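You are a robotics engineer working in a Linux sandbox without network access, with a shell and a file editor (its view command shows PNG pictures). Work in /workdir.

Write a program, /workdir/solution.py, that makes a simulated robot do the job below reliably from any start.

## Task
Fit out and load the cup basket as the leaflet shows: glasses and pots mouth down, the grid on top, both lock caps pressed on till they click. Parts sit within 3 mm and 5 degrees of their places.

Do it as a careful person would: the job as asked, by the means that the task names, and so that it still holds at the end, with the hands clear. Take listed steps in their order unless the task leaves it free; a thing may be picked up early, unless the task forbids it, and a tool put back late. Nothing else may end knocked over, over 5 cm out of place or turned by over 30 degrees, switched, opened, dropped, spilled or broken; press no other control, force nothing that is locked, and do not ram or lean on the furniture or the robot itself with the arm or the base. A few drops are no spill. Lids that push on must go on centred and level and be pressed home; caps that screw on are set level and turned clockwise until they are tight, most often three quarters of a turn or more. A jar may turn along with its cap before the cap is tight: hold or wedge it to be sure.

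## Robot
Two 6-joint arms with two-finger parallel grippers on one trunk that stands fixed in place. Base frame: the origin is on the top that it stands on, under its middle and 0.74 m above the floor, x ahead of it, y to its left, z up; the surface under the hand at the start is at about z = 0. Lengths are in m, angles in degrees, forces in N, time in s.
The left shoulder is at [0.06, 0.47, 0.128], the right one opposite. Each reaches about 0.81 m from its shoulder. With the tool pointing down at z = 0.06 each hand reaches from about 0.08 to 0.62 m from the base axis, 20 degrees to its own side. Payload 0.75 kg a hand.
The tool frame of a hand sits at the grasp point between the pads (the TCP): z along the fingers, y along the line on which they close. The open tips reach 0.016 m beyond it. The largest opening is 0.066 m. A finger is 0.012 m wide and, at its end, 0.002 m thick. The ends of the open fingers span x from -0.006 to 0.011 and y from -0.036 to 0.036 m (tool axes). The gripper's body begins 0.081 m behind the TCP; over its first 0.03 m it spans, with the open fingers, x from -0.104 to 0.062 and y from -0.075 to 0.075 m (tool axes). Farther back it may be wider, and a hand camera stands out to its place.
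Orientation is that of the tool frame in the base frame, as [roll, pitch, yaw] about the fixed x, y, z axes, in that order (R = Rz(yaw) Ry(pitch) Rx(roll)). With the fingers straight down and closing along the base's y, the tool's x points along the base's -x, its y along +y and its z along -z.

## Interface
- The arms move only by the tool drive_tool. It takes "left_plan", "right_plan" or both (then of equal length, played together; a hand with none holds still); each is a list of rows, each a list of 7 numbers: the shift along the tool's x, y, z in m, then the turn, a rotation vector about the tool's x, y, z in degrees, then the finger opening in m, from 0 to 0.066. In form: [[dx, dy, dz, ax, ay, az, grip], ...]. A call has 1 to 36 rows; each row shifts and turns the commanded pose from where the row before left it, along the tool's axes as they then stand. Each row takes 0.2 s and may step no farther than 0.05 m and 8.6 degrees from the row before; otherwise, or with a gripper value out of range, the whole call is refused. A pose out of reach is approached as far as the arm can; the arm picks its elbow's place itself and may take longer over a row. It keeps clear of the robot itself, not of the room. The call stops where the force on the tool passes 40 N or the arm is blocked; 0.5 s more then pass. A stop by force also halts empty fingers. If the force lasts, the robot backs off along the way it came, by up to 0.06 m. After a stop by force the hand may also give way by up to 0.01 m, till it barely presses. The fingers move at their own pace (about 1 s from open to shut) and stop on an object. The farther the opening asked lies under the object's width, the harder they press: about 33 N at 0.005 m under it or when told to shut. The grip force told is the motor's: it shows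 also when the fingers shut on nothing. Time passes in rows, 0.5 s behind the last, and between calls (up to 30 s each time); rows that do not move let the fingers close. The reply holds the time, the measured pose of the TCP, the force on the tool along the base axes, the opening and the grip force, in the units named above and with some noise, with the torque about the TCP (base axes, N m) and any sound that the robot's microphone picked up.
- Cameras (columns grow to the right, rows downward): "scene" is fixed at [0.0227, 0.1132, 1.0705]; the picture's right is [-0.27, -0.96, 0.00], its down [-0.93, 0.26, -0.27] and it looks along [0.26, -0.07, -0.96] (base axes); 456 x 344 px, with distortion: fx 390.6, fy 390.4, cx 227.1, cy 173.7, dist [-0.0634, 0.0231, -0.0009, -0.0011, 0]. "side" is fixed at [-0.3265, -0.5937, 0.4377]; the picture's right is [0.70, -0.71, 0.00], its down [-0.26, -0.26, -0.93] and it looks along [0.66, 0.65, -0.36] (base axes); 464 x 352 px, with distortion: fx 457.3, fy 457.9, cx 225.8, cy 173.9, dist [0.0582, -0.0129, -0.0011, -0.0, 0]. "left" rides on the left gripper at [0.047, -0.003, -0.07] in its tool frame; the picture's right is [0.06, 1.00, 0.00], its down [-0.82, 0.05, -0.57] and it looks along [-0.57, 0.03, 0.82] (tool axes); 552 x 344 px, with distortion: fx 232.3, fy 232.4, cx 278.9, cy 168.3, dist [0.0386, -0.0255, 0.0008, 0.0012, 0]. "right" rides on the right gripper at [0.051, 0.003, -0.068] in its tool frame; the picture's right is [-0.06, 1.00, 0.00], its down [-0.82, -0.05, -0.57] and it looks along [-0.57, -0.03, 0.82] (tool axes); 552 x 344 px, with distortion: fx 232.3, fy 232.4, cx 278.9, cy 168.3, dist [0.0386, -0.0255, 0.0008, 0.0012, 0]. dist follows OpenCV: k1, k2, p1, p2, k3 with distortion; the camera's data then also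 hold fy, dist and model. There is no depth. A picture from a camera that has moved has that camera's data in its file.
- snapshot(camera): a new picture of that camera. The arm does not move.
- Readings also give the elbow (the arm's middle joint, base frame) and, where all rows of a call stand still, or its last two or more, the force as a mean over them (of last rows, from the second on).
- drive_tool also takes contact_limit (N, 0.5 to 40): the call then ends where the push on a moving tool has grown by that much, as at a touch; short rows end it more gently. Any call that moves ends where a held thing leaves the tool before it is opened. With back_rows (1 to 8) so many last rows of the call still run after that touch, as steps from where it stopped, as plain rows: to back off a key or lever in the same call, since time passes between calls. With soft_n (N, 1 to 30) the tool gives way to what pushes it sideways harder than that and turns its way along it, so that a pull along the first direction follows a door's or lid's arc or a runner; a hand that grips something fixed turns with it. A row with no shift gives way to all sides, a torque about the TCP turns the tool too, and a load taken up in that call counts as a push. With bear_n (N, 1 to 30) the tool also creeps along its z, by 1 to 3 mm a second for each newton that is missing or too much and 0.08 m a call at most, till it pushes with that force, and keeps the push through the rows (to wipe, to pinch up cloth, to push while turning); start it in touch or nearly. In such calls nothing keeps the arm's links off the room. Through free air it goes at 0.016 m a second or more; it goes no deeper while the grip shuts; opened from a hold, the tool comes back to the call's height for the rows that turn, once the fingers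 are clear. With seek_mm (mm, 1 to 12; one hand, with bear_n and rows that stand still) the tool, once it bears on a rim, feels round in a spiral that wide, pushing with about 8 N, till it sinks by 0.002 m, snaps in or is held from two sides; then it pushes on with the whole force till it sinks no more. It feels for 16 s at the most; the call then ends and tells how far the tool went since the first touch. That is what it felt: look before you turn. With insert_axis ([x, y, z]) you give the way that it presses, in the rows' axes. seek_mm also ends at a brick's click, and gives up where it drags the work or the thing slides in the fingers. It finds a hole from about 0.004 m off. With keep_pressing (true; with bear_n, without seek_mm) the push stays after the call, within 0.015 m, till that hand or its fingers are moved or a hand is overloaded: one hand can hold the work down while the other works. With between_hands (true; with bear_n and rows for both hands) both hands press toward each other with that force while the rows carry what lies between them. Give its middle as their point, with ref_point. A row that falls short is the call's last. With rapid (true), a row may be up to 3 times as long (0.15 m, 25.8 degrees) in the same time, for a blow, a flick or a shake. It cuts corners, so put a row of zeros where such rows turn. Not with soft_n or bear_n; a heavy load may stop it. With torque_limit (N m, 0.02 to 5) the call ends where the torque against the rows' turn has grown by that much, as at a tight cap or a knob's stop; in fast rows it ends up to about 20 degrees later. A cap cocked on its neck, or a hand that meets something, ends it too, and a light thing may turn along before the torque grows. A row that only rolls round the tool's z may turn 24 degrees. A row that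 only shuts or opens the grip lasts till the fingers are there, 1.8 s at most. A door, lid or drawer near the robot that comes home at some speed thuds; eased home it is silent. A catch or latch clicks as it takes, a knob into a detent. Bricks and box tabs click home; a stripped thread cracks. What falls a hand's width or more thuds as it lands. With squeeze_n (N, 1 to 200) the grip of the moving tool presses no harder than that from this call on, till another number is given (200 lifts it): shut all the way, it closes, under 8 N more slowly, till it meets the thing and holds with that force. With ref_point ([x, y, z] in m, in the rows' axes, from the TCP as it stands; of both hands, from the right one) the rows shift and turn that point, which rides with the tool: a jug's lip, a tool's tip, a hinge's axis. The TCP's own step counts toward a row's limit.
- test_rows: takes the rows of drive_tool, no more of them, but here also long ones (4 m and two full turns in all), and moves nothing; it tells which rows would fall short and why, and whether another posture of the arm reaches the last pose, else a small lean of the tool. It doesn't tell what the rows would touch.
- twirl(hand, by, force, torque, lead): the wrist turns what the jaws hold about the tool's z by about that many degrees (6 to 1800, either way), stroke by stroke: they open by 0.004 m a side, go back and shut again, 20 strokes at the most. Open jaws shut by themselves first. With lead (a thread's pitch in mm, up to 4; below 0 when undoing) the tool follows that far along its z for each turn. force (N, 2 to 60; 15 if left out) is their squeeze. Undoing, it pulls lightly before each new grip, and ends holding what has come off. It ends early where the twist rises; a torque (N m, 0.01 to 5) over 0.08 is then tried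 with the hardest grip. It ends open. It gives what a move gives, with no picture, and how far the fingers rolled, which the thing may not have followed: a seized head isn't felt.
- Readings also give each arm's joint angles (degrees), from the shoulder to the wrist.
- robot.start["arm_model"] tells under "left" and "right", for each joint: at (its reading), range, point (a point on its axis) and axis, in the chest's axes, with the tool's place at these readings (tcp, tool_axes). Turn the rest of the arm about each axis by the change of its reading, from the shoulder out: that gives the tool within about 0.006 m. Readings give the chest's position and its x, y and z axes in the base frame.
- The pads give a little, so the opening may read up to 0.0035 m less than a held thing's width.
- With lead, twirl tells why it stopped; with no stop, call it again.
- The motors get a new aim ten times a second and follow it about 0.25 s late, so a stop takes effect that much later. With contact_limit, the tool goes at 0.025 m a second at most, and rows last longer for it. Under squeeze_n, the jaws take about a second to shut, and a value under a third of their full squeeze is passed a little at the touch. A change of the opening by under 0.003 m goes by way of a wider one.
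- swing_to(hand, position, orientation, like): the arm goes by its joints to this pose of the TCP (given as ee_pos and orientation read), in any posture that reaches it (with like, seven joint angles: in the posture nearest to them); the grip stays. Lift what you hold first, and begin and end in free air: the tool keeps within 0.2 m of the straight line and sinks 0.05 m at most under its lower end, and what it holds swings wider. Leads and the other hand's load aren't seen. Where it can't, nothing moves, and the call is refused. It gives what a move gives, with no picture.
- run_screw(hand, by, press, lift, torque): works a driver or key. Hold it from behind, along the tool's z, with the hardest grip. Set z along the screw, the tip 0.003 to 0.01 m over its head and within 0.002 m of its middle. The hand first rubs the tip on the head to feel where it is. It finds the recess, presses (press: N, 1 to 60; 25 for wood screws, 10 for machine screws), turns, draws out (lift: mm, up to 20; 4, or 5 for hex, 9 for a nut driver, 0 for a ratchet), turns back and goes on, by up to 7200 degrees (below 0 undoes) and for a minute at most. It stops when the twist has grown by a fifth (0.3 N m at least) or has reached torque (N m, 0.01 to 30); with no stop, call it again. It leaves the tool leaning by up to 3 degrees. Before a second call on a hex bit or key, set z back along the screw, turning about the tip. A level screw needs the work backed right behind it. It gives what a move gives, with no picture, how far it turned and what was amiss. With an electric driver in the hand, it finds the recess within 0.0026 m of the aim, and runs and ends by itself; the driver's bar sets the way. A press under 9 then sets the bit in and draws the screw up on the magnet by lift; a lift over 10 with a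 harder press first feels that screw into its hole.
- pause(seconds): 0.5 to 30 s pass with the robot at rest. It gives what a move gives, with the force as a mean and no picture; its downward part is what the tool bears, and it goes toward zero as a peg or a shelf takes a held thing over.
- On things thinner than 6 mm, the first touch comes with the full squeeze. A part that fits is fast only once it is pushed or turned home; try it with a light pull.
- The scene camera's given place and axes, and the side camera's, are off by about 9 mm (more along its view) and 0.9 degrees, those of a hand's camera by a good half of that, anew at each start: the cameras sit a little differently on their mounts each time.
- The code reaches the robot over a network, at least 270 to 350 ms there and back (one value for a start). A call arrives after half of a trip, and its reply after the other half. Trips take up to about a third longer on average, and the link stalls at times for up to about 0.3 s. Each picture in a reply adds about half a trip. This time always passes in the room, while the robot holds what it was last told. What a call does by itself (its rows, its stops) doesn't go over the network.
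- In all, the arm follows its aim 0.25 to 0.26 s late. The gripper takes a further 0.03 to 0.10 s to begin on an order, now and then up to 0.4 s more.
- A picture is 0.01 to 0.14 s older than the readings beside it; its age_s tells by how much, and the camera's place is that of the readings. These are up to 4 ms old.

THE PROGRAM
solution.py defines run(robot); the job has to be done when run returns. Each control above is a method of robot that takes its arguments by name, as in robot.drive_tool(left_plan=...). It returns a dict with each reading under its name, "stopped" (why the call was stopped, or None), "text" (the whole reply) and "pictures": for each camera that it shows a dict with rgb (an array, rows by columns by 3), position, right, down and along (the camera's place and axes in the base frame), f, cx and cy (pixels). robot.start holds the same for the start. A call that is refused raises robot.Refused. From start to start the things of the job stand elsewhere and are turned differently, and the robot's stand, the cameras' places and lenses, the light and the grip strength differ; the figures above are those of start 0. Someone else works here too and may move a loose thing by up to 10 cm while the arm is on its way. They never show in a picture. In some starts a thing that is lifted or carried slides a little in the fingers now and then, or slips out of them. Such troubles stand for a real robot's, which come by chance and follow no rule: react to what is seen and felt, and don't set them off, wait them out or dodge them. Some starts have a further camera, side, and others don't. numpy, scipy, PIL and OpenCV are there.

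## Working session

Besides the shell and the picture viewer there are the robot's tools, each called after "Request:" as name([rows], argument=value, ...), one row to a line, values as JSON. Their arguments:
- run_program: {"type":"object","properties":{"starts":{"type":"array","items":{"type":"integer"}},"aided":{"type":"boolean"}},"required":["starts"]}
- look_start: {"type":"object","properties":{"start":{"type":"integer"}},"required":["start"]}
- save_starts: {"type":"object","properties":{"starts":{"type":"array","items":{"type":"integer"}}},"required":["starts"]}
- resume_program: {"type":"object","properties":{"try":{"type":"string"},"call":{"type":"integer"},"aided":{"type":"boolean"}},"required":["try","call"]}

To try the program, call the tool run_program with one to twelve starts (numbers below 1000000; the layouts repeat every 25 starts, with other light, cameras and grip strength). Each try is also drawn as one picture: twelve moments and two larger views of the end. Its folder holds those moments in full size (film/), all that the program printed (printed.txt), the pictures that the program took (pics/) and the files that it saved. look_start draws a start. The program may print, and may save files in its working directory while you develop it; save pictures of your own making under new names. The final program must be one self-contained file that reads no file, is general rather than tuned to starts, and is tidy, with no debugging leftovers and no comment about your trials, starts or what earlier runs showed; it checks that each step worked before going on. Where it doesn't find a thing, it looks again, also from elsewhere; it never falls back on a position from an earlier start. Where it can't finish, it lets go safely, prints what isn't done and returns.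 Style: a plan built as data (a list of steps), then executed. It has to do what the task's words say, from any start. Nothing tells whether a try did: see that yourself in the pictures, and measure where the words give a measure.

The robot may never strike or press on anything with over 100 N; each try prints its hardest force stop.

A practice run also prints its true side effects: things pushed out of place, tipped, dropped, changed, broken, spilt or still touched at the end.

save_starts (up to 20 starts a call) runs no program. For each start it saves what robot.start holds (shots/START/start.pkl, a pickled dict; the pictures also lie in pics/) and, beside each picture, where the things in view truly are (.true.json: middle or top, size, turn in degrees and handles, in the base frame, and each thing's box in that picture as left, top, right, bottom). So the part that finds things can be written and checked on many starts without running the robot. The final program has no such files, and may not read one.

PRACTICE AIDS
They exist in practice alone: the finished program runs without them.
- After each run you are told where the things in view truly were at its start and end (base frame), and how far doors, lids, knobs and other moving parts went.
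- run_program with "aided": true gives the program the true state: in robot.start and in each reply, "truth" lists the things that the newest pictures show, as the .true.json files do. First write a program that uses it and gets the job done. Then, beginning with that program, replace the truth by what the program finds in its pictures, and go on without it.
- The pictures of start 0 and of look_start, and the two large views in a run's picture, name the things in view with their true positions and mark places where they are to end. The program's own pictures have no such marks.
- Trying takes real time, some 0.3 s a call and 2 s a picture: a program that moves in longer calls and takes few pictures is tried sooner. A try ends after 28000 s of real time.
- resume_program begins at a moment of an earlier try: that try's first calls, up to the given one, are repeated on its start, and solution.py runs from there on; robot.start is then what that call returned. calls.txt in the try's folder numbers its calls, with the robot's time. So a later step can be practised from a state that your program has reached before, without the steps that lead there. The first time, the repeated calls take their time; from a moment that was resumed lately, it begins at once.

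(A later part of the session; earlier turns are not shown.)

View /workdir/v/a.png

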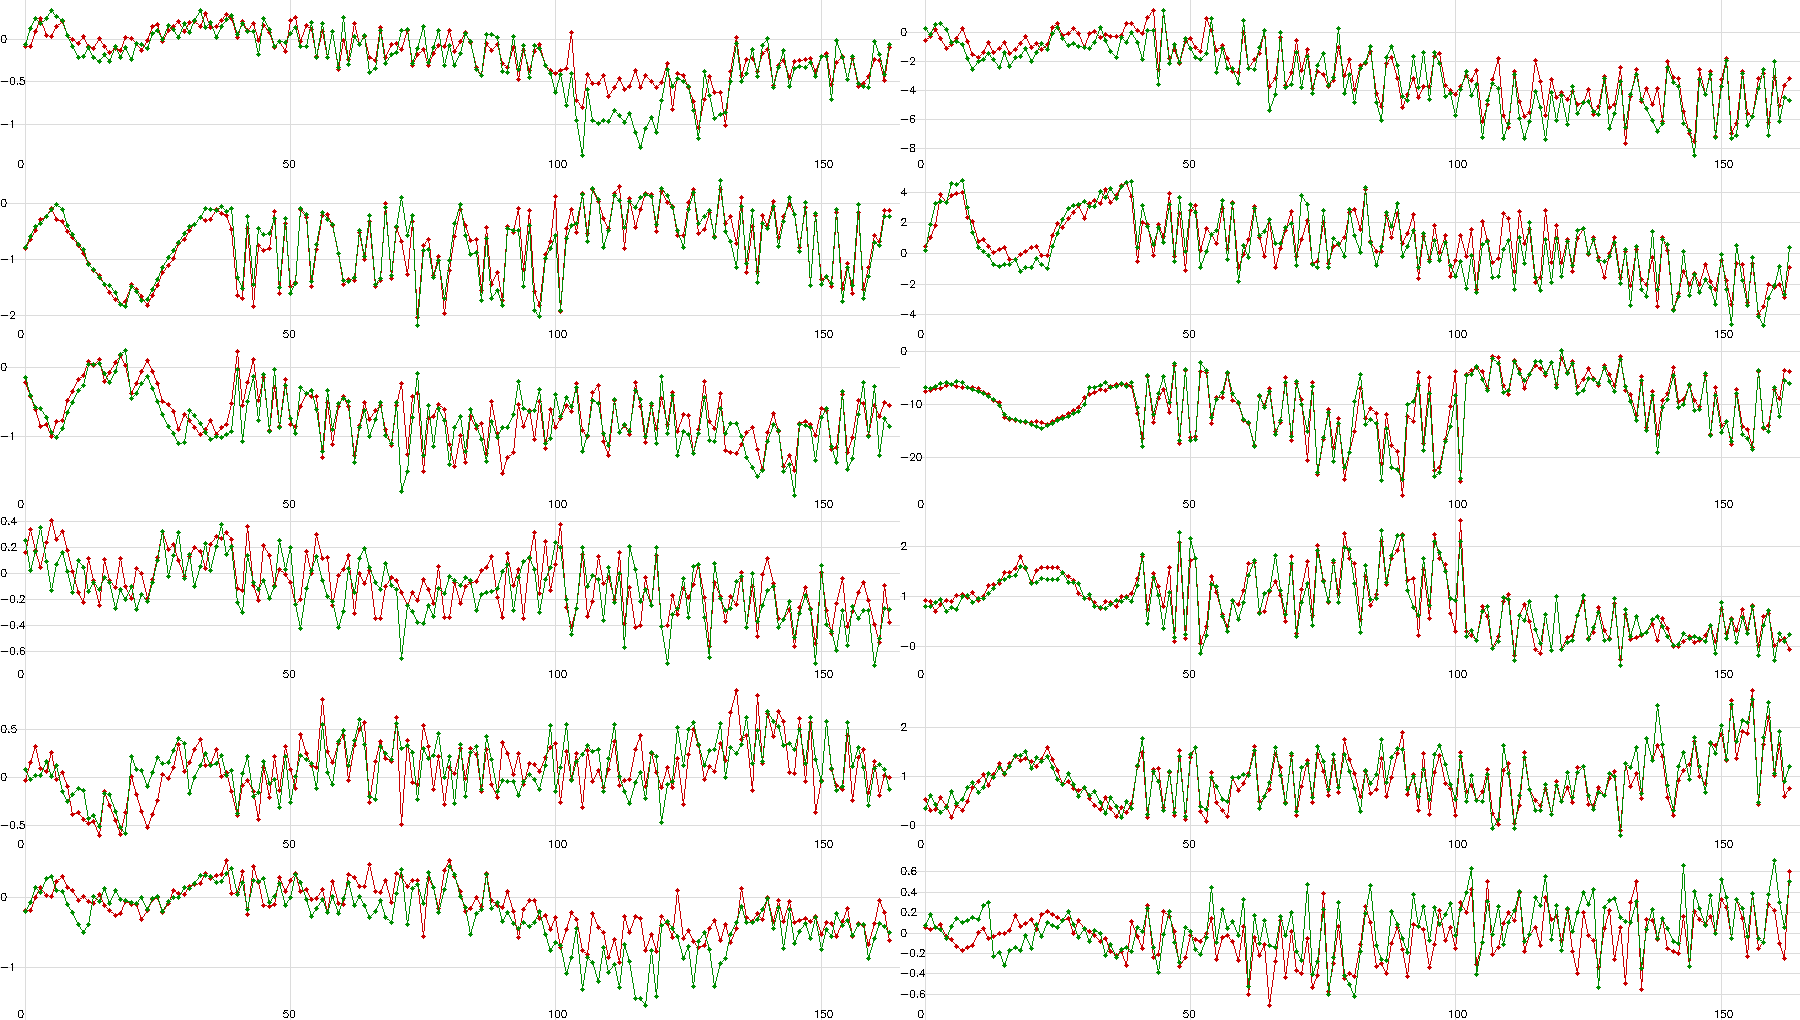

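```bash
cd /workdir && ls && ls dev runs && wc -l dev/*.py && cat solution.py
```

```text
dev
pics
runs
shots
solution.py
start0
v
dev:
bask.pkl
bask.py
ex_head.py
fing.py
fit0.py
geo0.py
kid.py
kid2.pkl
kid2.py
kid3.py
kin0.py
mounts.pkl
u.py

runs:
001_start0
003_start0
004_start10
005_start10
005_start35
005_start60
006_start0
006_start1
006_start12
006_start13
006_start14
006_start16
006_start2
006_start3
006_start4
006_start5
006_start7
006_start9
007_start13
007_start7
   33 dev/bask.py
   41 dev/ex_head.py
   43 dev/fing.py
   61 dev/fit0.py
   74 dev/geo0.py
   23 dev/kid.py
   45 dev/kid2.py
    7 dev/kid3.py
   23 dev/kin0.py
   55 dev/u.py
  405 total
import numpy as np, pickle, time, os
from scipy.spatial.transform import Rotation as Rot
np.set_printoptions(precision=4,suppress=True,linewidth=160)
DOWN=np.array([[-1.,0,0],[0,1,0],[0,0,-1]])
def ori(yaw=0,pitch=0,roll=0):
    # pitch>0: fingers swing forward (camera looks more ahead)
    return Rot.from_euler('z',yaw,degrees=True).as_matrix()@Rot.from_euler('y',-pitch,degrees=True).as_matrix()@Rot.from_euler('x',roll,degrees=True).as_matrix()@DOWN
LOG=[];VERB=False
class Arm:
    def __init__(s,robot,name):
        s.r=robot;s.n=name;s.read(robot.start);s.cp=s.p.copy();s.cR=s.R.copy();s.g=0.066
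    def read(s,d):
        s.d=d;s.p=np.array(d[s.n+'_ee_pos']);s.R=Rot.from_euler('xyz',d[s.n+'_orientation'],degrees=True).as_matrix()
    def go(s,p,R=None,g=None,step=0.03,still=0,**kw):
        p=np.array(p,float);R=s.cR if R is None else R
        if g is not None:s.g=g
        rv=Rot.from_matrix(s.cR.T@R).as_rotvec()
        n=int(max(1,np.ceil(np.linalg.norm(p-s.cp)/step),np.ceil(np.degrees(np.linalg.norm(rv))/7)))
        rows=[];Rk=s.cR
        for i in range(n):
            rows.append([*map(float,Rk.T@(p-s.cp)/n),*map(float,np.degrees(rv/n)),s.g]);Rk=Rk@Rot.from_rotvec(rv/n).as_matrix()
        rows+=[[0,0,0,0,0,0,s.g]]*still
        t=time.time()
        d=s.r.drive_tool(**{s.n+'_plan':rows},**kw);s.read(d);s.cp=p;s.cR=R
        if VERB:print(s.n,'t',d['time'],'cmd',p,'err mm',(s.p-p)*1000,'deg',np.degrees(Rot.from_matrix(s.R@R.T).as_rotvec()).round(2),'F',d[s.n+'_force'],'M',d[s.n+'_moment'],'g',d[s.n+'_grip_width'],d[s.n+'_grip_force'],d['stopped'],list(d.get('pictures',{})),round(time.time()-t,1))
        LOG.append(('go',s.n,p,R,d))
        return d
    def snap(s,cam=None):
        d=s.r.snapshot(camera=cam or s.n);LOG.append(('snap',s.n,s.cp,s.cR,d));return d
    def cam_at(s,c,R):
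        return s.go(np.array(c)-R@np.array([0.049,0,-0.069]),R)
def dump(): pickle.dump(LOG,open('log.pkl','wb'))
SH={'left':np.array([0.06,0.47,0.128]),'right':np.array([0.06,-0.47,0.128])}
def reach(n,p,R): return np.linalg.norm(np.array(p)-R[:,2]*0.2-SH[n])
def view(A,target,dist,yaw,pitch,roll=0,off=0):
    # camera looks at target; off = degrees the target lies toward the picture's top (free of fingers)
    R=ori(yaw,pitch,roll);a=np.radians(35-off)
    d=R@np.array([-np.sin(a),0,np.cos(a)])
    p=np.array(target)-d*dist-R@np.array([0.049,0,-0.069])
    if reach(A.n,p,R)>0.598: print('skip',target,dist,yaw,pitch,reach(A.n,p,R));return
    A.go(p,R);A.snap()
J6=[0,1,3,4,5,6]
class Chain:
    def __init__(s,m,chest=(0,0,0.128)):
        s.q0=np.radians(m['at'])[J6];s.pt=np.array(m['point'])[J6]+chest;a=np.array(m['axis'])[J6];s.ax=a/np.linalg.norm(a,axis=1)[:,None]
        s.T0=pose(Rot.from_matrix(np.array(m['tool_axes']).T).as_matrix(),np.array(m['tcp'])+chest)
    def fk(s,q,jac=False):
        T=np.eye(4);A=[];P=[]
        for a,p,d in zip(s.ax,s.pt,q-s.q0):
            A.append(T[:3,:3]@a);P.append(ap(T,p));R=cv2.Rodrigues(a*d)[0];T=T@pose(R,p-R@p)
        T=T@s.T0
        if not jac: return T
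        A=np.array(A);P=np.array(P)
        return T,np.c_[np.cross(A,T[:3,3]-P),A].T,A,P
    def ik(s,T,q):
        q=q.copy()
        for i in range(20):
            F,J,_,_=s.fk(q,True);e=np.r_[T[:3,3]-F[:3,3],Rot.from_matrix(T[:3,:3]@F[:3,:3].T).as_rotvec()];q+=np.linalg.solve(J.T@J+1e-8*np.eye(6),J.T@e)
        return q
def readT(d,n): return pose(Rot.from_euler('xyz',d[n+'_orientation'],degrees=True).as_matrix(),d[n+'_ee_pos'])
def readq(d,n): return np.radians(d[n+'_joint angles'])[J6]
import cv2
def pose(R=np.eye(3),p=(0,0,0)):
    T=np.eye(4);T[:3,:3]=R;T[:3,3]=p;return T
def ap(T,P): return np.asarray(P)@T[:3,:3].T+T[:3,3]
def run(robot):
    L=Arm(robot,'left');Rr=Arm(robot,'right');C=Chain(robot.start['arm_model']['left']);out=open('o.txt','w')
    Rr.go([0.3,-0.35,0.27],ori(10))
    print(robot.test_rows(left_plan=[[0,0,0,0,0,0,.066]]),file=out)
    L.go([0.33,0.12,0.16],ori(-55,10))
    def sync():
        d=robot.swing_to(hand='left',position=L.cp.tolist(),orientation=Rot.from_matrix(L.cR).as_euler('xyz',degrees=True).tolist());L.read(d);print(d['text'],file=out)
    sync()
    rec=[]
    def goq(q,tag,step=0.002):
        T=C.fk(q);L.go(T[:3,3],T[:3,:3],step=step);rec.append((tag,q,C.ik(pose(L.R,L.p),q),L.d['left_force']))
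    q0=C.ik(pose(L.cR,L.cp),readq(L.d,'left'));q=q0.copy();sg=np.array([1,1,-1,1,1,1])
    for k in [1]*8+[-1]*16+[1]*16:
        q=q+np.radians(.15)*k*sg;goq(q,'stair')
    rng=np.random.default_rng(0)
    for T in (pose(ori(-55,10),[.33,.12,.16]),pose(ori(-55,20),[.38,-.02,.15]),pose(ori(-90,0),[.22,.33,.12]),pose(ori(-100,0),[.48,.3,.13])):
        L.go(T[:3,3],T[:3,:3]);q0=C.ik(T,readq(L.d,'left'));goq(q0,'new')
        for i in range(30): goq(q0+np.radians(rng.uniform(-1,1,6)*[.6,1.3,1.3,1,1,1]),'rand')
    pickle.dump(rec,open('rec.pkl','wb'))
    L.go([.3,.2,.1],ori(-50));L.go([.16,.12,.1],ori(-70),g=0.02);L.go([.16,.12,.04]);sync()
    for lim in (3,6):
        d=L.go([.16,.12,-0.01],step=0.003,contact_limit=lim);print(d['text'],d['stopped'],file=out)
        d=L.go(L.cp);print(L.p,d['left_force'],file=out);d=L.go(L.cp+[0,0,.03]);print(L.p,file=out);L.cp=np.array([.16,.12,.04]);sync()
    for z in np.arange(.03,-.012,-.003):
        d=L.go([.16,.12,z],still=2);print(round(z,3),L.p,d['left_mean force'],file=out)
    L.go([.16,.12,.1])
```

```bash
cd /workdir/dev && cat u.py fit0.py kin0.py geo0.py bask.py
```

```text
import pickle,cv2,numpy as np,json,glob,os
from scipy.spatial.transform import Rotation as Rot
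np.set_printoptions(precision=4,suppress=True,linewidth=160)
def K(p): return np.array([[p['f'],0,p['cx']],[0,p.get('fy',p['f']),p['cy']],[0,0,1.]])
def Rc(p): return np.array([p['right'],p['down'],p['along']],float).T
def ray(p,uv):
    x=cv2.undistortPoints(np.array(uv,float).reshape(-1,1,2),K(p),np.array(p['dist'],float)).reshape(-1,2)
    d=np.c_[x,np.ones(len(x))]@Rc(p).T
    return d/np.linalg.norm(d,axis=1)[:,None]
def tri(obs):
    A=np.zeros((3,3));b=np.zeros(3)
    for p,uv in obs:
        d=ray(p,uv)[0];M=np.eye(3)-np.outer(d,d);A+=M;b+=M@np.array(p['position'])
    return np.linalg.solve(A,b)
def load(path):
    p=json.load(open(path.replace('.png','.json')));p['rgb']=cv2.imread(path)[:,:,::-1].copy();return p
def mont(ims,out,cols=2,k=1,labels=None):
    ims=[cv2.resize(i,None,fx=k,fy=k,interpolation=cv2.INTER_CUBIC if k>1 else cv2.INTER_AREA) for i in ims]
    h=max(i.shape[0] for i in ims);w=max(i.shape[1] for i in ims)
    o=np.zeros((h*((len(ims)+cols-1)//cols),w*cols,3),np.uint8)
    for n,i in enumerate(ims):
        i=np.ascontiguousarray(i)
        if i.ndim==2:i=np.dstack([i]*3)
        if labels: cv2.putText(i,str(labels[n]),(4,18),0,0.6,(255,255,0),2)
        o[n//cols*h:n//cols*h+i.shape[0],n%cols*w:n%cols*w+i.shape[1]]=i
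    cv2.imwrite(out,o[:,:,::-1])
def snaps(run):
    L=pickle.load(open(f'runs/{run}/log.pkl','rb'));out=[];last=None
    for l in L:
        if l[0]=='go': last=l[4]
        else:
            c,p=list(l[4]['pictures'].items())[0];p=dict(p);p['cam']=c;p['read']=last;out.append(p)
    return out
def zoom(im,x0,y0,w,h,k,tick=10):
    c=cv2.resize(np.ascontiguousarray(im[y0:y0+h,x0:x0+w]),None,fx=k,fy=k,interpolation=cv2.INTER_CUBIC)
    for x in range(-(-x0//tick)*tick,x0+w,tick):
        X=int((x-x0+.5)*k);cv2.line(c,(X,0),(X,6),(255,0,0));
        if x%(2*tick)==0:cv2.putText(c,str(x),(X-12,18),0,0.4,(255,0,0))
    for y in range(-(-y0//tick)*tick,y0+h,tick):
        Y=int((y-y0+.5)*k);cv2.line(c,(0,Y),(6,Y),(255,0,0))
        if y%(2*tick)==0:cv2.putText(c,str(y),(8,Y+4),0,0.4,(255,0,0))
    return c
def plot(series,w=300,h=280,line=False,st=None):
    im=np.full((h,w,3),255,np.uint8);X=np.concatenate([s[0] for s in series]);Y=np.concatenate([s[1] for s in series]);cols=[(200,0,0),(0,140,0),(0,0,220),(200,130,0),(150,0,150),(0,150,150)]
    f=lambda x,y:(int(25+(x-X.min())/(np.ptp(X)+1e-9)*(w-35)),int(h-15-(y-Y.min())/(np.ptp(Y)+1e-9)*(h-25)))
    def tk(v):
        s=10**np.floor(np.log10(np.ptp(v)/2+1e-9));s*=1 if np.ptp(v)/s<8 else 2 if np.ptp(v)/s<15 else 5
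        return np.arange(np.ceil(v.min()/s)*s,v.max(),s)
    for x in tk(X): u=f(x,0)[0];cv2.line(im,(u,0),(u,h),(220,)*3);cv2.putText(im,'%g'%round(x,4),(u-8,h-3),0,.33,(0,0,0))
    for y in tk(Y): v=f(0,y)[1];cv2.line(im,(0,v),(w,v),(220,)*3);cv2.putText(im,'%g'%round(y,4),(0,v+3),0,.33,(0,0,0))
    for k,(x,y) in enumerate(series):
        pts=[f(a,b) for a,b in zip(x,y)]
        for q in pts: cv2.circle(im,q,2,cols[k%6],-1)
        if line: cv2.polylines(im,[np.array(pts,np.int32)],False,cols[k%6])
    return im
from u import *
from scipy.optimize import least_squares
def pose(R=np.eye(3),p=(0,0,0)):
    T=np.eye(4);T[:3,:3]=R;T[:3,3]=p;return T
def expm(x): return pose(Rot.from_rotvec(x[3:]).as_matrix(),x[:3])
def logm(T): return np.r_[T[:3,3],Rot.from_matrix(T[:3,:3]).as_rotvec()]
def planar(x,y,z,deg): return pose(Rot.from_euler('z',deg,degrees=True).as_matrix(),(x,y,z))
inv=np.linalg.inv
def ap(T,P): return np.asarray(P)@T[:3,:3].T+T[:3,3]
def Tcam(p): return pose(Rot.from_matrix(Rc(p)).as_matrix(),p['position'])
def proj(p,P):
    z=np.maximum(P[...,2],1e-3);x=P[...,0]/z;y=P[...,1]/z;k1,k2,p1,p2,_=p['dist'];r=np.minimum(x*x+y*y,2.6);g=1+k1*r+k2*r*r
    return np.stack([p['f']*(x*g+2*p1*x*y+p2*(r+2*x*x))+p['cx'],p['fy']*(y*g+p1*(r+2*y*y)+2*p2*x*y)+p['cy']],-1)
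def samp(im,uv):
    s=uv.shape[:-1];uv=uv.reshape(s[0],-1,2).astype(np.float32)
    o=cv2.remap(im,uv[...,0],uv[...,1],cv2.INTER_CUBIC,borderMode=cv2.BORDER_CONSTANT)
    return o.reshape(s+im.shape[2:])
def rect(p,Tco,o,ax,ay,w,h,res):
    X,Y=np.meshgrid(np.arange(-w/2,w/2+1e-9,res),np.arange(h/2,-h/2-1e-9,-res))
    P=np.array(o)+X[...,None]*np.array(ax)+Y[...,None]*np.array(ay)
    return samp(p['rgb'],proj(p,ap(Tco,P)))
def ticks(im,w,h,res,cx=0,cy=0,st=0.01,al=0.35):
    o=im.copy()
    for x in np.arange(np.ceil((cx-w/2)/st)*st,cx+w/2,st):
        X=int(round((x-cx+w/2)/res));cv2.line(o,(X,0),(X,o.shape[0]),(255,0,0));cv2.putText(im,'%g'%round(x*1000),(X+1,10),0,0.35,(255,255,0))
    for y in np.arange(np.ceil((cy-h/2)/st)*st,cy+h/2,st):
        Y=int(round((cy+h/2-y)/res));cv2.line(o,(0,Y),(o.shape[1],Y),(255,0,0));cv2.putText(im,'%g'%round(y*1000),(0,Y-1),0,0.35,(255,255,0))
    return cv2.addWeighted(o,al,im,1-al,0)
def search(ch,uv,n,R,pol=1):
    """best falling (pol=1) edge of ch along n; returns offset, strength"""
    t=np.arange(-R-1,R+1.01,0.5);tg=n[:,::-1]*[1,-1]
    pr=sum(samp(ch,uv[:,None]+t[None,:,None]*n[:,None]+k*tg[:,None]) for k in (-1,0,1))/3
    g=(pr[:,:-2]-pr[:,2:]);t=t[1:-1]
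    if g.ndim==3: g=np.linalg.norm(g,axis=2)
    elif np.all(pol==0): g=abs(g)
    else: g=g*np.reshape(pol,(-1,1))
    pk=(g[:,1:-1]>=g[:,:-2])&(g[:,1:-1]>g[:,2:]);sc=np.where(pk,g[:,1:-1],-1)*np.exp(-.5*(t[1:-1]/R)**2)
    k=sc.argmax(1)+1;i=np.arange(len(k));a,b,c=g[i,k-1],g[i,k],g[i,k+1]
    return t[k]+0.5*np.clip(0.5*(a-c)/np.minimum(a-2*b+c,-1e-6),-1,1),np.where(pk[i,k-1],b,0)
def normals(p,T,P,Tn,O):
    u=proj(p,ap(T,P));t=proj(p,ap(T,P+Tn*1e-4))-u;n=t[:,::-1]*[1,-1];n/=np.linalg.norm(n,axis=1)[:,None]+1e-12
    o=proj(p,ap(T,P+O*1e-4))-u;return u,n*np.sign((n*o).sum(1))[:,None]
def inside(p,u,m=4): h,w=p['rgb'].shape[:2];return (u[:,0]>m)&(u[:,0]<w-1-m)&(u[:,1]>m)&(u[:,1]<h-1-m)
def draw(p,pts,k=2,cols=((255,0,0),(0,255,0),(255,255,0),(0,255,255))):
    im=cv2.resize(p['rgb'],None,fx=k,fy=k,interpolation=cv2.INTER_CUBIC)
    for u,c in zip(pts,cols):
        for x,y in u:
            if abs(x)<2000 and abs(y)<2000: cv2.circle(im,(int((x+.5)*k*16-8),int((y+.5)*k*16-8)),12,c,-1,cv2.LINE_AA,4)
    return im[::-1,::-1].copy()
def gn(blocks,x,prior_x,prior_s,iters=4,c=0.4,eps=1e-3):
    """blocks: list of (index array, fn(sub x)->res)"""
    x=x.copy()
    for it in range(iters):
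        H=np.diag(1/prior_s**2);b=(x-prior_x)/prior_s**2;rs=[]
        for idx,fn in blocks:
            r=fn(x[idx])
            if len(r)==0: rs.append(r);continue
            J=np.stack([(fn(x[idx]+eps*e)-r)/eps for e in np.eye(len(idx))],1);w=1/(1+(r/c)**2)/c**2
            H[np.ix_(idx,idx)]+=J.T@(J*w[:,None]);b[idx]+=J.T@(r*w);rs.append(r)
        x-=np.linalg.solve(H,b)
    return x,rs,np.sqrt(np.diag(inv(H)))
from fit0 import *
def rz(a): c,s=np.cos(a),np.sin(a);return np.array([[c,-s,0],[s,c,0],[0,0,1]])
def ry(a): c,s=np.cos(a),np.sin(a);return np.array([[c,0,s],[0,1,0],[-s,0,c]])
J6=[0,1,3,4,5,6]
class Chain:
    def __init__(s,m,chest=(0,0,0.128)):
        s.q0=np.radians(m['at'])[J6];s.pt=np.array(m['point'])[J6]+chest;a=np.array(m['axis'])[J6];s.ax=a/np.linalg.norm(a,axis=1)[:,None]
        s.T0=pose(Rot.from_matrix(np.array(m['tool_axes']).T).as_matrix(),np.array(m['tcp'])+chest)
    def fk(s,q,jac=False):
        T=np.eye(4);A=[];P=[]
        for a,p,d in zip(s.ax,s.pt,q-s.q0):
            A.append(T[:3,:3]@a);P.append(ap(T,p));R=cv2.Rodrigues(a*d)[0];T=T@pose(R,p-R@p)
        T=T@s.T0
        if not jac: return T
        A=np.array(A);P=np.array(P)
        return T,np.c_[np.cross(A,T[:3,3]-P),A].T,A,P
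    def ik(s,T,q):
        q=q.copy()
        for i in range(20):
            F,J,_,_=s.fk(q,True);e=np.r_[T[:3,3]-F[:3,3],Rot.from_matrix(T[:3,:3]@F[:3,:3].T).as_rotvec()];q+=np.linalg.solve(J.T@J+1e-8*np.eye(6),J.T@e)
        return q
def readT(d,n): return pose(Rot.from_euler('xyz',d[n+'_orientation'],degrees=True).as_matrix(),d[n+'_ee_pos'])
def readq(d,n): return np.radians(d[n+'_joint angles'])[J6]
from kin0 import *
MOUNTS=pickle.load(open('dev/mounts.pkl','rb'))
def fmask(p,M,g):
    m=np.zeros(p['rgb'].shape[:2],np.uint8)
    for sg in (1,-1):
        for pts in ([(9.6,0,15.8),(-.7,0,15.8),(9.6,2.2,15.8),(19.5,24.5,-35),(-27,7.5,-58),(19,6,-58)],[(19,5,-35),(19.5,25,-35),(28,23,-47),(30,22,-53),(27,22,-60),(20,22,-62),(28,6,-47),(-27,7.5,-60)]):
            P=np.array(pts)/1000;P[:,1]=sg*(P[:,1]+g/2);P=np.vstack([a+(b-a)*t for a in P for b in P for t in (0,.25,.5)])
            cv2.fillConvexPoly(m,cv2.convexHull(np.clip(proj(p,ap(inv(M),P)),-2000,2000).astype(np.int32)),1)
    return cv2.dilate(m,np.ones((7,7),np.uint8))
def prep(run):
    S=snaps(run);st=run.split('start')[1]
    for p in S:
        n=p['cam']
        if n not in('left','right'): continue
        p['M']=MOUNTS[('005_start'+st,n)];p['tool']=readT(p['read'],n);p['q']=readq(p['read'],n);p['T']=p['tool']@p['M'];p['mask']=fmask(p,p['M'],p['read'][n+'_grip_width']);p['run']=st
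    return S
def free(p,u):
    h,w=p['mask'].shape;return inside(p,u)&(p['mask'][np.clip(u[:,1],0,h-1).astype(int),np.clip(u[:,0],0,w-1).astype(int)]==0)
def segs(L):
    P=[];Tn=[];O=[];G=[]
    for a,b,o,n,g in L:
        a=np.array(a,float);b=np.array(b,float);t=((np.arange(n)+.5)/n)[:,None];P.append(a+t*(b-a));Tn.append(np.tile((b-a)/np.linalg.norm(b-a),(n,1)));O.append(np.tile(o,(n,1)));G+=[g]*n
    return np.vstack(P)/1000,np.vstack(Tn),np.vstack(O).astype(float),np.array(G)
def lattice(nx,ny,px,py,hx,hy,z):
    C=np.stack(np.meshgrid((np.arange(nx)-(nx-1)/2)*px,(np.arange(ny)-(ny-1)/2)*py,[z]),-1).reshape(-1,3);n=len(C)
    D=np.array([[1,0,0],[-1,0,0],[0,1,0],[0,-1,0.]])
    return np.vstack([C+d*[hx,hy,0] for d in D])/1000,np.repeat(D[[2,2,0,0]],n,0),np.repeat(-D,n,0),np.zeros(4*n,int)
cat=lambda *ms:[np.concatenate(x) for x in zip(*ms)]
def hidden(c,P,boxes):
    h=np.zeros(len(P),bool);d=c-P;d=np.where(abs(d)<1e-9,1e-9,d);L=np.linalg.norm(d,axis=1)
    for lo,hi in boxes:
        a=(np.array(lo)/1000-P)/d;b=(np.array(hi)/1000-P)/d;t0=np.minimum(a,b).max(1);t1=np.maximum(a,b).min(1);h|=(t1>np.maximum(t0,0.001/L))
    return h
def coarse(p,ch,T,P,Tn,O,rad=24,K=4):
    u,n=normals(p,T,P,Tn,O);g=cv2.GaussianBlur(ch,(0,0),1.0);gx=cv2.Sobel(g,-1,1,0)/8;gy=cv2.Sobel(g,-1,0,1)/8;m=np.hypot(gx,gy)+4;gx*=(p['mask']==0)/m;gy*=(p['mask']==0)/m
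    h,w=ch.shape;out=[];c0=ap(T,P).mean(0);ax=c0/np.linalg.norm(c0);F=np.fft.rfft2([gx,gy],(384,576))
    for rot in (-2,0,2):
        for sc in (-.03,0,.03):
            T1=pose(Rot.from_rotvec(ax*np.radians(rot)).as_matrix(),c0*sc)@T;u=proj(p,ap(T1,P));ok=inside(p,u);t=np.zeros((2,384,576));ui=u[ok].round().astype(int)
            for k in (0,1): np.add.at(t[k],(ui[:,1],ui[:,0]),-n[ok,k])
            s=np.roll(np.fft.irfft2((F*np.conj(np.fft.rfft2(t))).sum(0)),(rad,rad),(0,1))[:2*rad+1,:2*rad+1];y,x=np.unravel_index(s.argmax(),s.shape)
            uc=proj(p,c0);q=dict(p,right=(1,0,0),down=(0,1,0),along=(0,0,1));d=ray(q,uc+[x-rad,y-rad])[0]
            out.append((s.max(),pose(p=d/d[2]*c0[2]-c0)@T1))
    return [t for s,t in sorted(out,key=lambda a:-a[0])[:K]]
def measure(p,ch,T,m,boxes,R,thr=5):
    P,Tn,O,G=m;u,n=normals(p,T,P,Tn,O);ok=free(p,u)&~hidden(inv(T)[:3,3],P,boxes)&(ap(T,P)[:,2]>.03)
    o=np.zeros(len(P));s=o.copy()
    for pol in (0,1):
        k=ok&((G<0)==(pol==0))
        if k.any(): o[k],s[k]=search(ch,u[k],n[k],R,pol)
    return u+o[:,None]*n,n,ok&(s>thr),ok,o
def refine(p,ch,T,m,boxes,Rs=(3,3,2,1.5)):
    for R in Rs:
        mm,n,ok,vis,o=measure(p,ch,T,m,boxes,R);P=m[0][ok]
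        if ok.sum()<10: return T,-1e9,0
        x,_,_=gn([(np.arange(6),lambda x:((proj(p,ap(T@expm(x/1000),P))-mm[ok])*n[ok]).sum(1))],np.zeros(6),np.zeros(6),np.array([5,5,5,30,30,30.]),2,R/4);T=T@expm(x/1000)
    return (T,)+score(p,ch,T,m,boxes)
def score(p,ch,T,m,boxes):
    mm,n,ok,vis,o=measure(p,ch,T,m,boxes,1.5);good=(ok&(abs(o)<1)).sum();return good-0.7*vis.sum(),good/max(vis.sum(),1)
def joint(views,chf,model,boxf,th,th0,sd,Rs=(2,1.5,1.5),thr=5):
    k=len(th)
    for R in Rs:
        m=model(th);cache={};blocks=[]
        def M(t):
            key=t.tobytes()
            if key not in cache: cache[key]=model(t)[0]
            return cache[key]
        for i,p in enumerate(views):
            mm,n,ok,vis,o=measure(p,chf(p),p['Tco'],m,boxf(th),R,thr)
            blocks.append((np.r_[:k,k+6*i:k+6*i+6],lambda x,p=p,mm=mm,n=n,ok=ok:((proj(p,ap(p['Tco']@expm(x[k:]/1000),M(x[:k])[ok]))-mm[ok])*n[ok]).sum(1)))
        z=np.zeros(6*len(views));x,rs,s=gn(blocks,np.r_[th,z],np.r_[th0,z],np.r_[sd,z+100],3,R/4);th=x[:k]
        for i,p in enumerate(views): p['Tco']=p['Tco']@expm(x[k+6*i:k+6*i+6]/1000)
        print(R,np.median(abs(np.concatenate(rs))),th.round(2))
    return th
import sys;sys.path.insert(0,'dev')
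from geo0 import *
names='px py hx hy zf zr ox oy ix iy zp p0 p1 pw'.split()
th0=np.array([11.2,11.9,3.3,3.6,4,39,104,98,100,94,72,104,122,20.]);sd=np.array([1,1,1,1,.001,5,3,.01,3,3,9,3,3,5])
def model(t):
    px,py,hx,hy,zf,zr,ox,oy,ix,iy,zp,p0,p1,pw=t;L=[]
    for s in (1,-1):
        L+=[((-ox,s*oy,zr),(ox,s*oy,zr),(0,s,0),40,1),((s*ox,-oy,zr),(s*ox,-24,zr),(s,0,0),16,1),((s*ox,oy,zr),(s*ox,24,zr),(s,0,0),16,1),((-ix,s*iy,zr),(ix,s*iy,zr),(0,-s,0),40,1),((s*ix,-iy,zr),(s*ix,iy,zr),(-s,0,0),40,1)]
        L+=[((s*p0,-pw+2,zp),(s*p0,pw-2,zp),(-s,0,0),10,2),((s*p1,-pw+2,zp),(s*p1,pw-2,zp),(s,0,0),10,2)]+[((s*(p0+2),k*pw,zp),(s*(p1-2),k*pw,zp),(0,k,0),5,2) for k in (1,-1)]
    return cat(lattice(18,16,px,py,hx,hy,zf),segs(L))
def boxes(t):
    px,py,hx,hy,zf,zr,ox,oy,ix,iy,zp,p0,p1,pw=t
    return [b for s in (1,-1) for b in (((-ox,s*iy,0),(ox,s*oy,zr)),((s*ix,-oy,0),(s*ox,oy,zr)),((s*p0,-pw,0),(s*p1,pw,zp)),((s*109,-4,0),(s*117,4,92)))]
gray=lambda p:p['rgb'].astype(np.float32).mean(2)
if __name__=='__main__':
    B=planar(.384,.018,.002,93);S=prep('004_start10');V=[S[i] for i in (6,7,8,9,26,27,28,29,30,31,32)]
    for r in ('005_start10','005_start35','005_start60'): V+=prep(r)[17:]
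    def lock(p,th):
        m=model(th);bx=boxes(th);ch=gray(p);T=inv(p['T'])@B;v=~hidden(inv(T)[:3,3],m[0],bx)
        T=max((refine(p,ch,t,m,bx) for t in coarse(p,ch,T,*[a[v] for a in m[:3]],K=2)),key=lambda r:r[1])[0]
        T=max((T@pose(p=(i*th[0]/1000,j*th[1]/1000,0)) for i in range(-2,3) for j in range(-2,3)),key=lambda t:score(p,ch,t,m,bx)[0])
        p['Tco'],_,p['q_']=refine(p,ch,T,m,bx)
    for p in V[:11]: lock(p,th0)
    print([round(p['q_'],2) for p in V[:11]])
    th=joint(V[:11],gray,model,boxes,th0,th0,sd,(5,4,3,2,1.5))
    for p in V: lock(p,th)
    print(np.round([p['q_'] for p in V],2).min())
    th=joint(V,gray,model,boxes,th,th0,sd,(1.5,));print(dict(zip(names,th.round(2).tolist())))
    pickle.dump((th,V),open('dev/bask.pkl','wb'))
    m=model(th);ims=[]
    for p in [V[i] for i in (1,3,8,9)]:
        mm,n,ok,vis,o=measure(p,gray(p),p['Tco'],m,boxes(th),1.5);u=proj(p,ap(p['Tco'],m[0]));g=ok&(abs(o)<1);ims.append(draw(p,[u[vis&~g],u[g]],1.6))
    mont(ims,'v/a.png',2)
```

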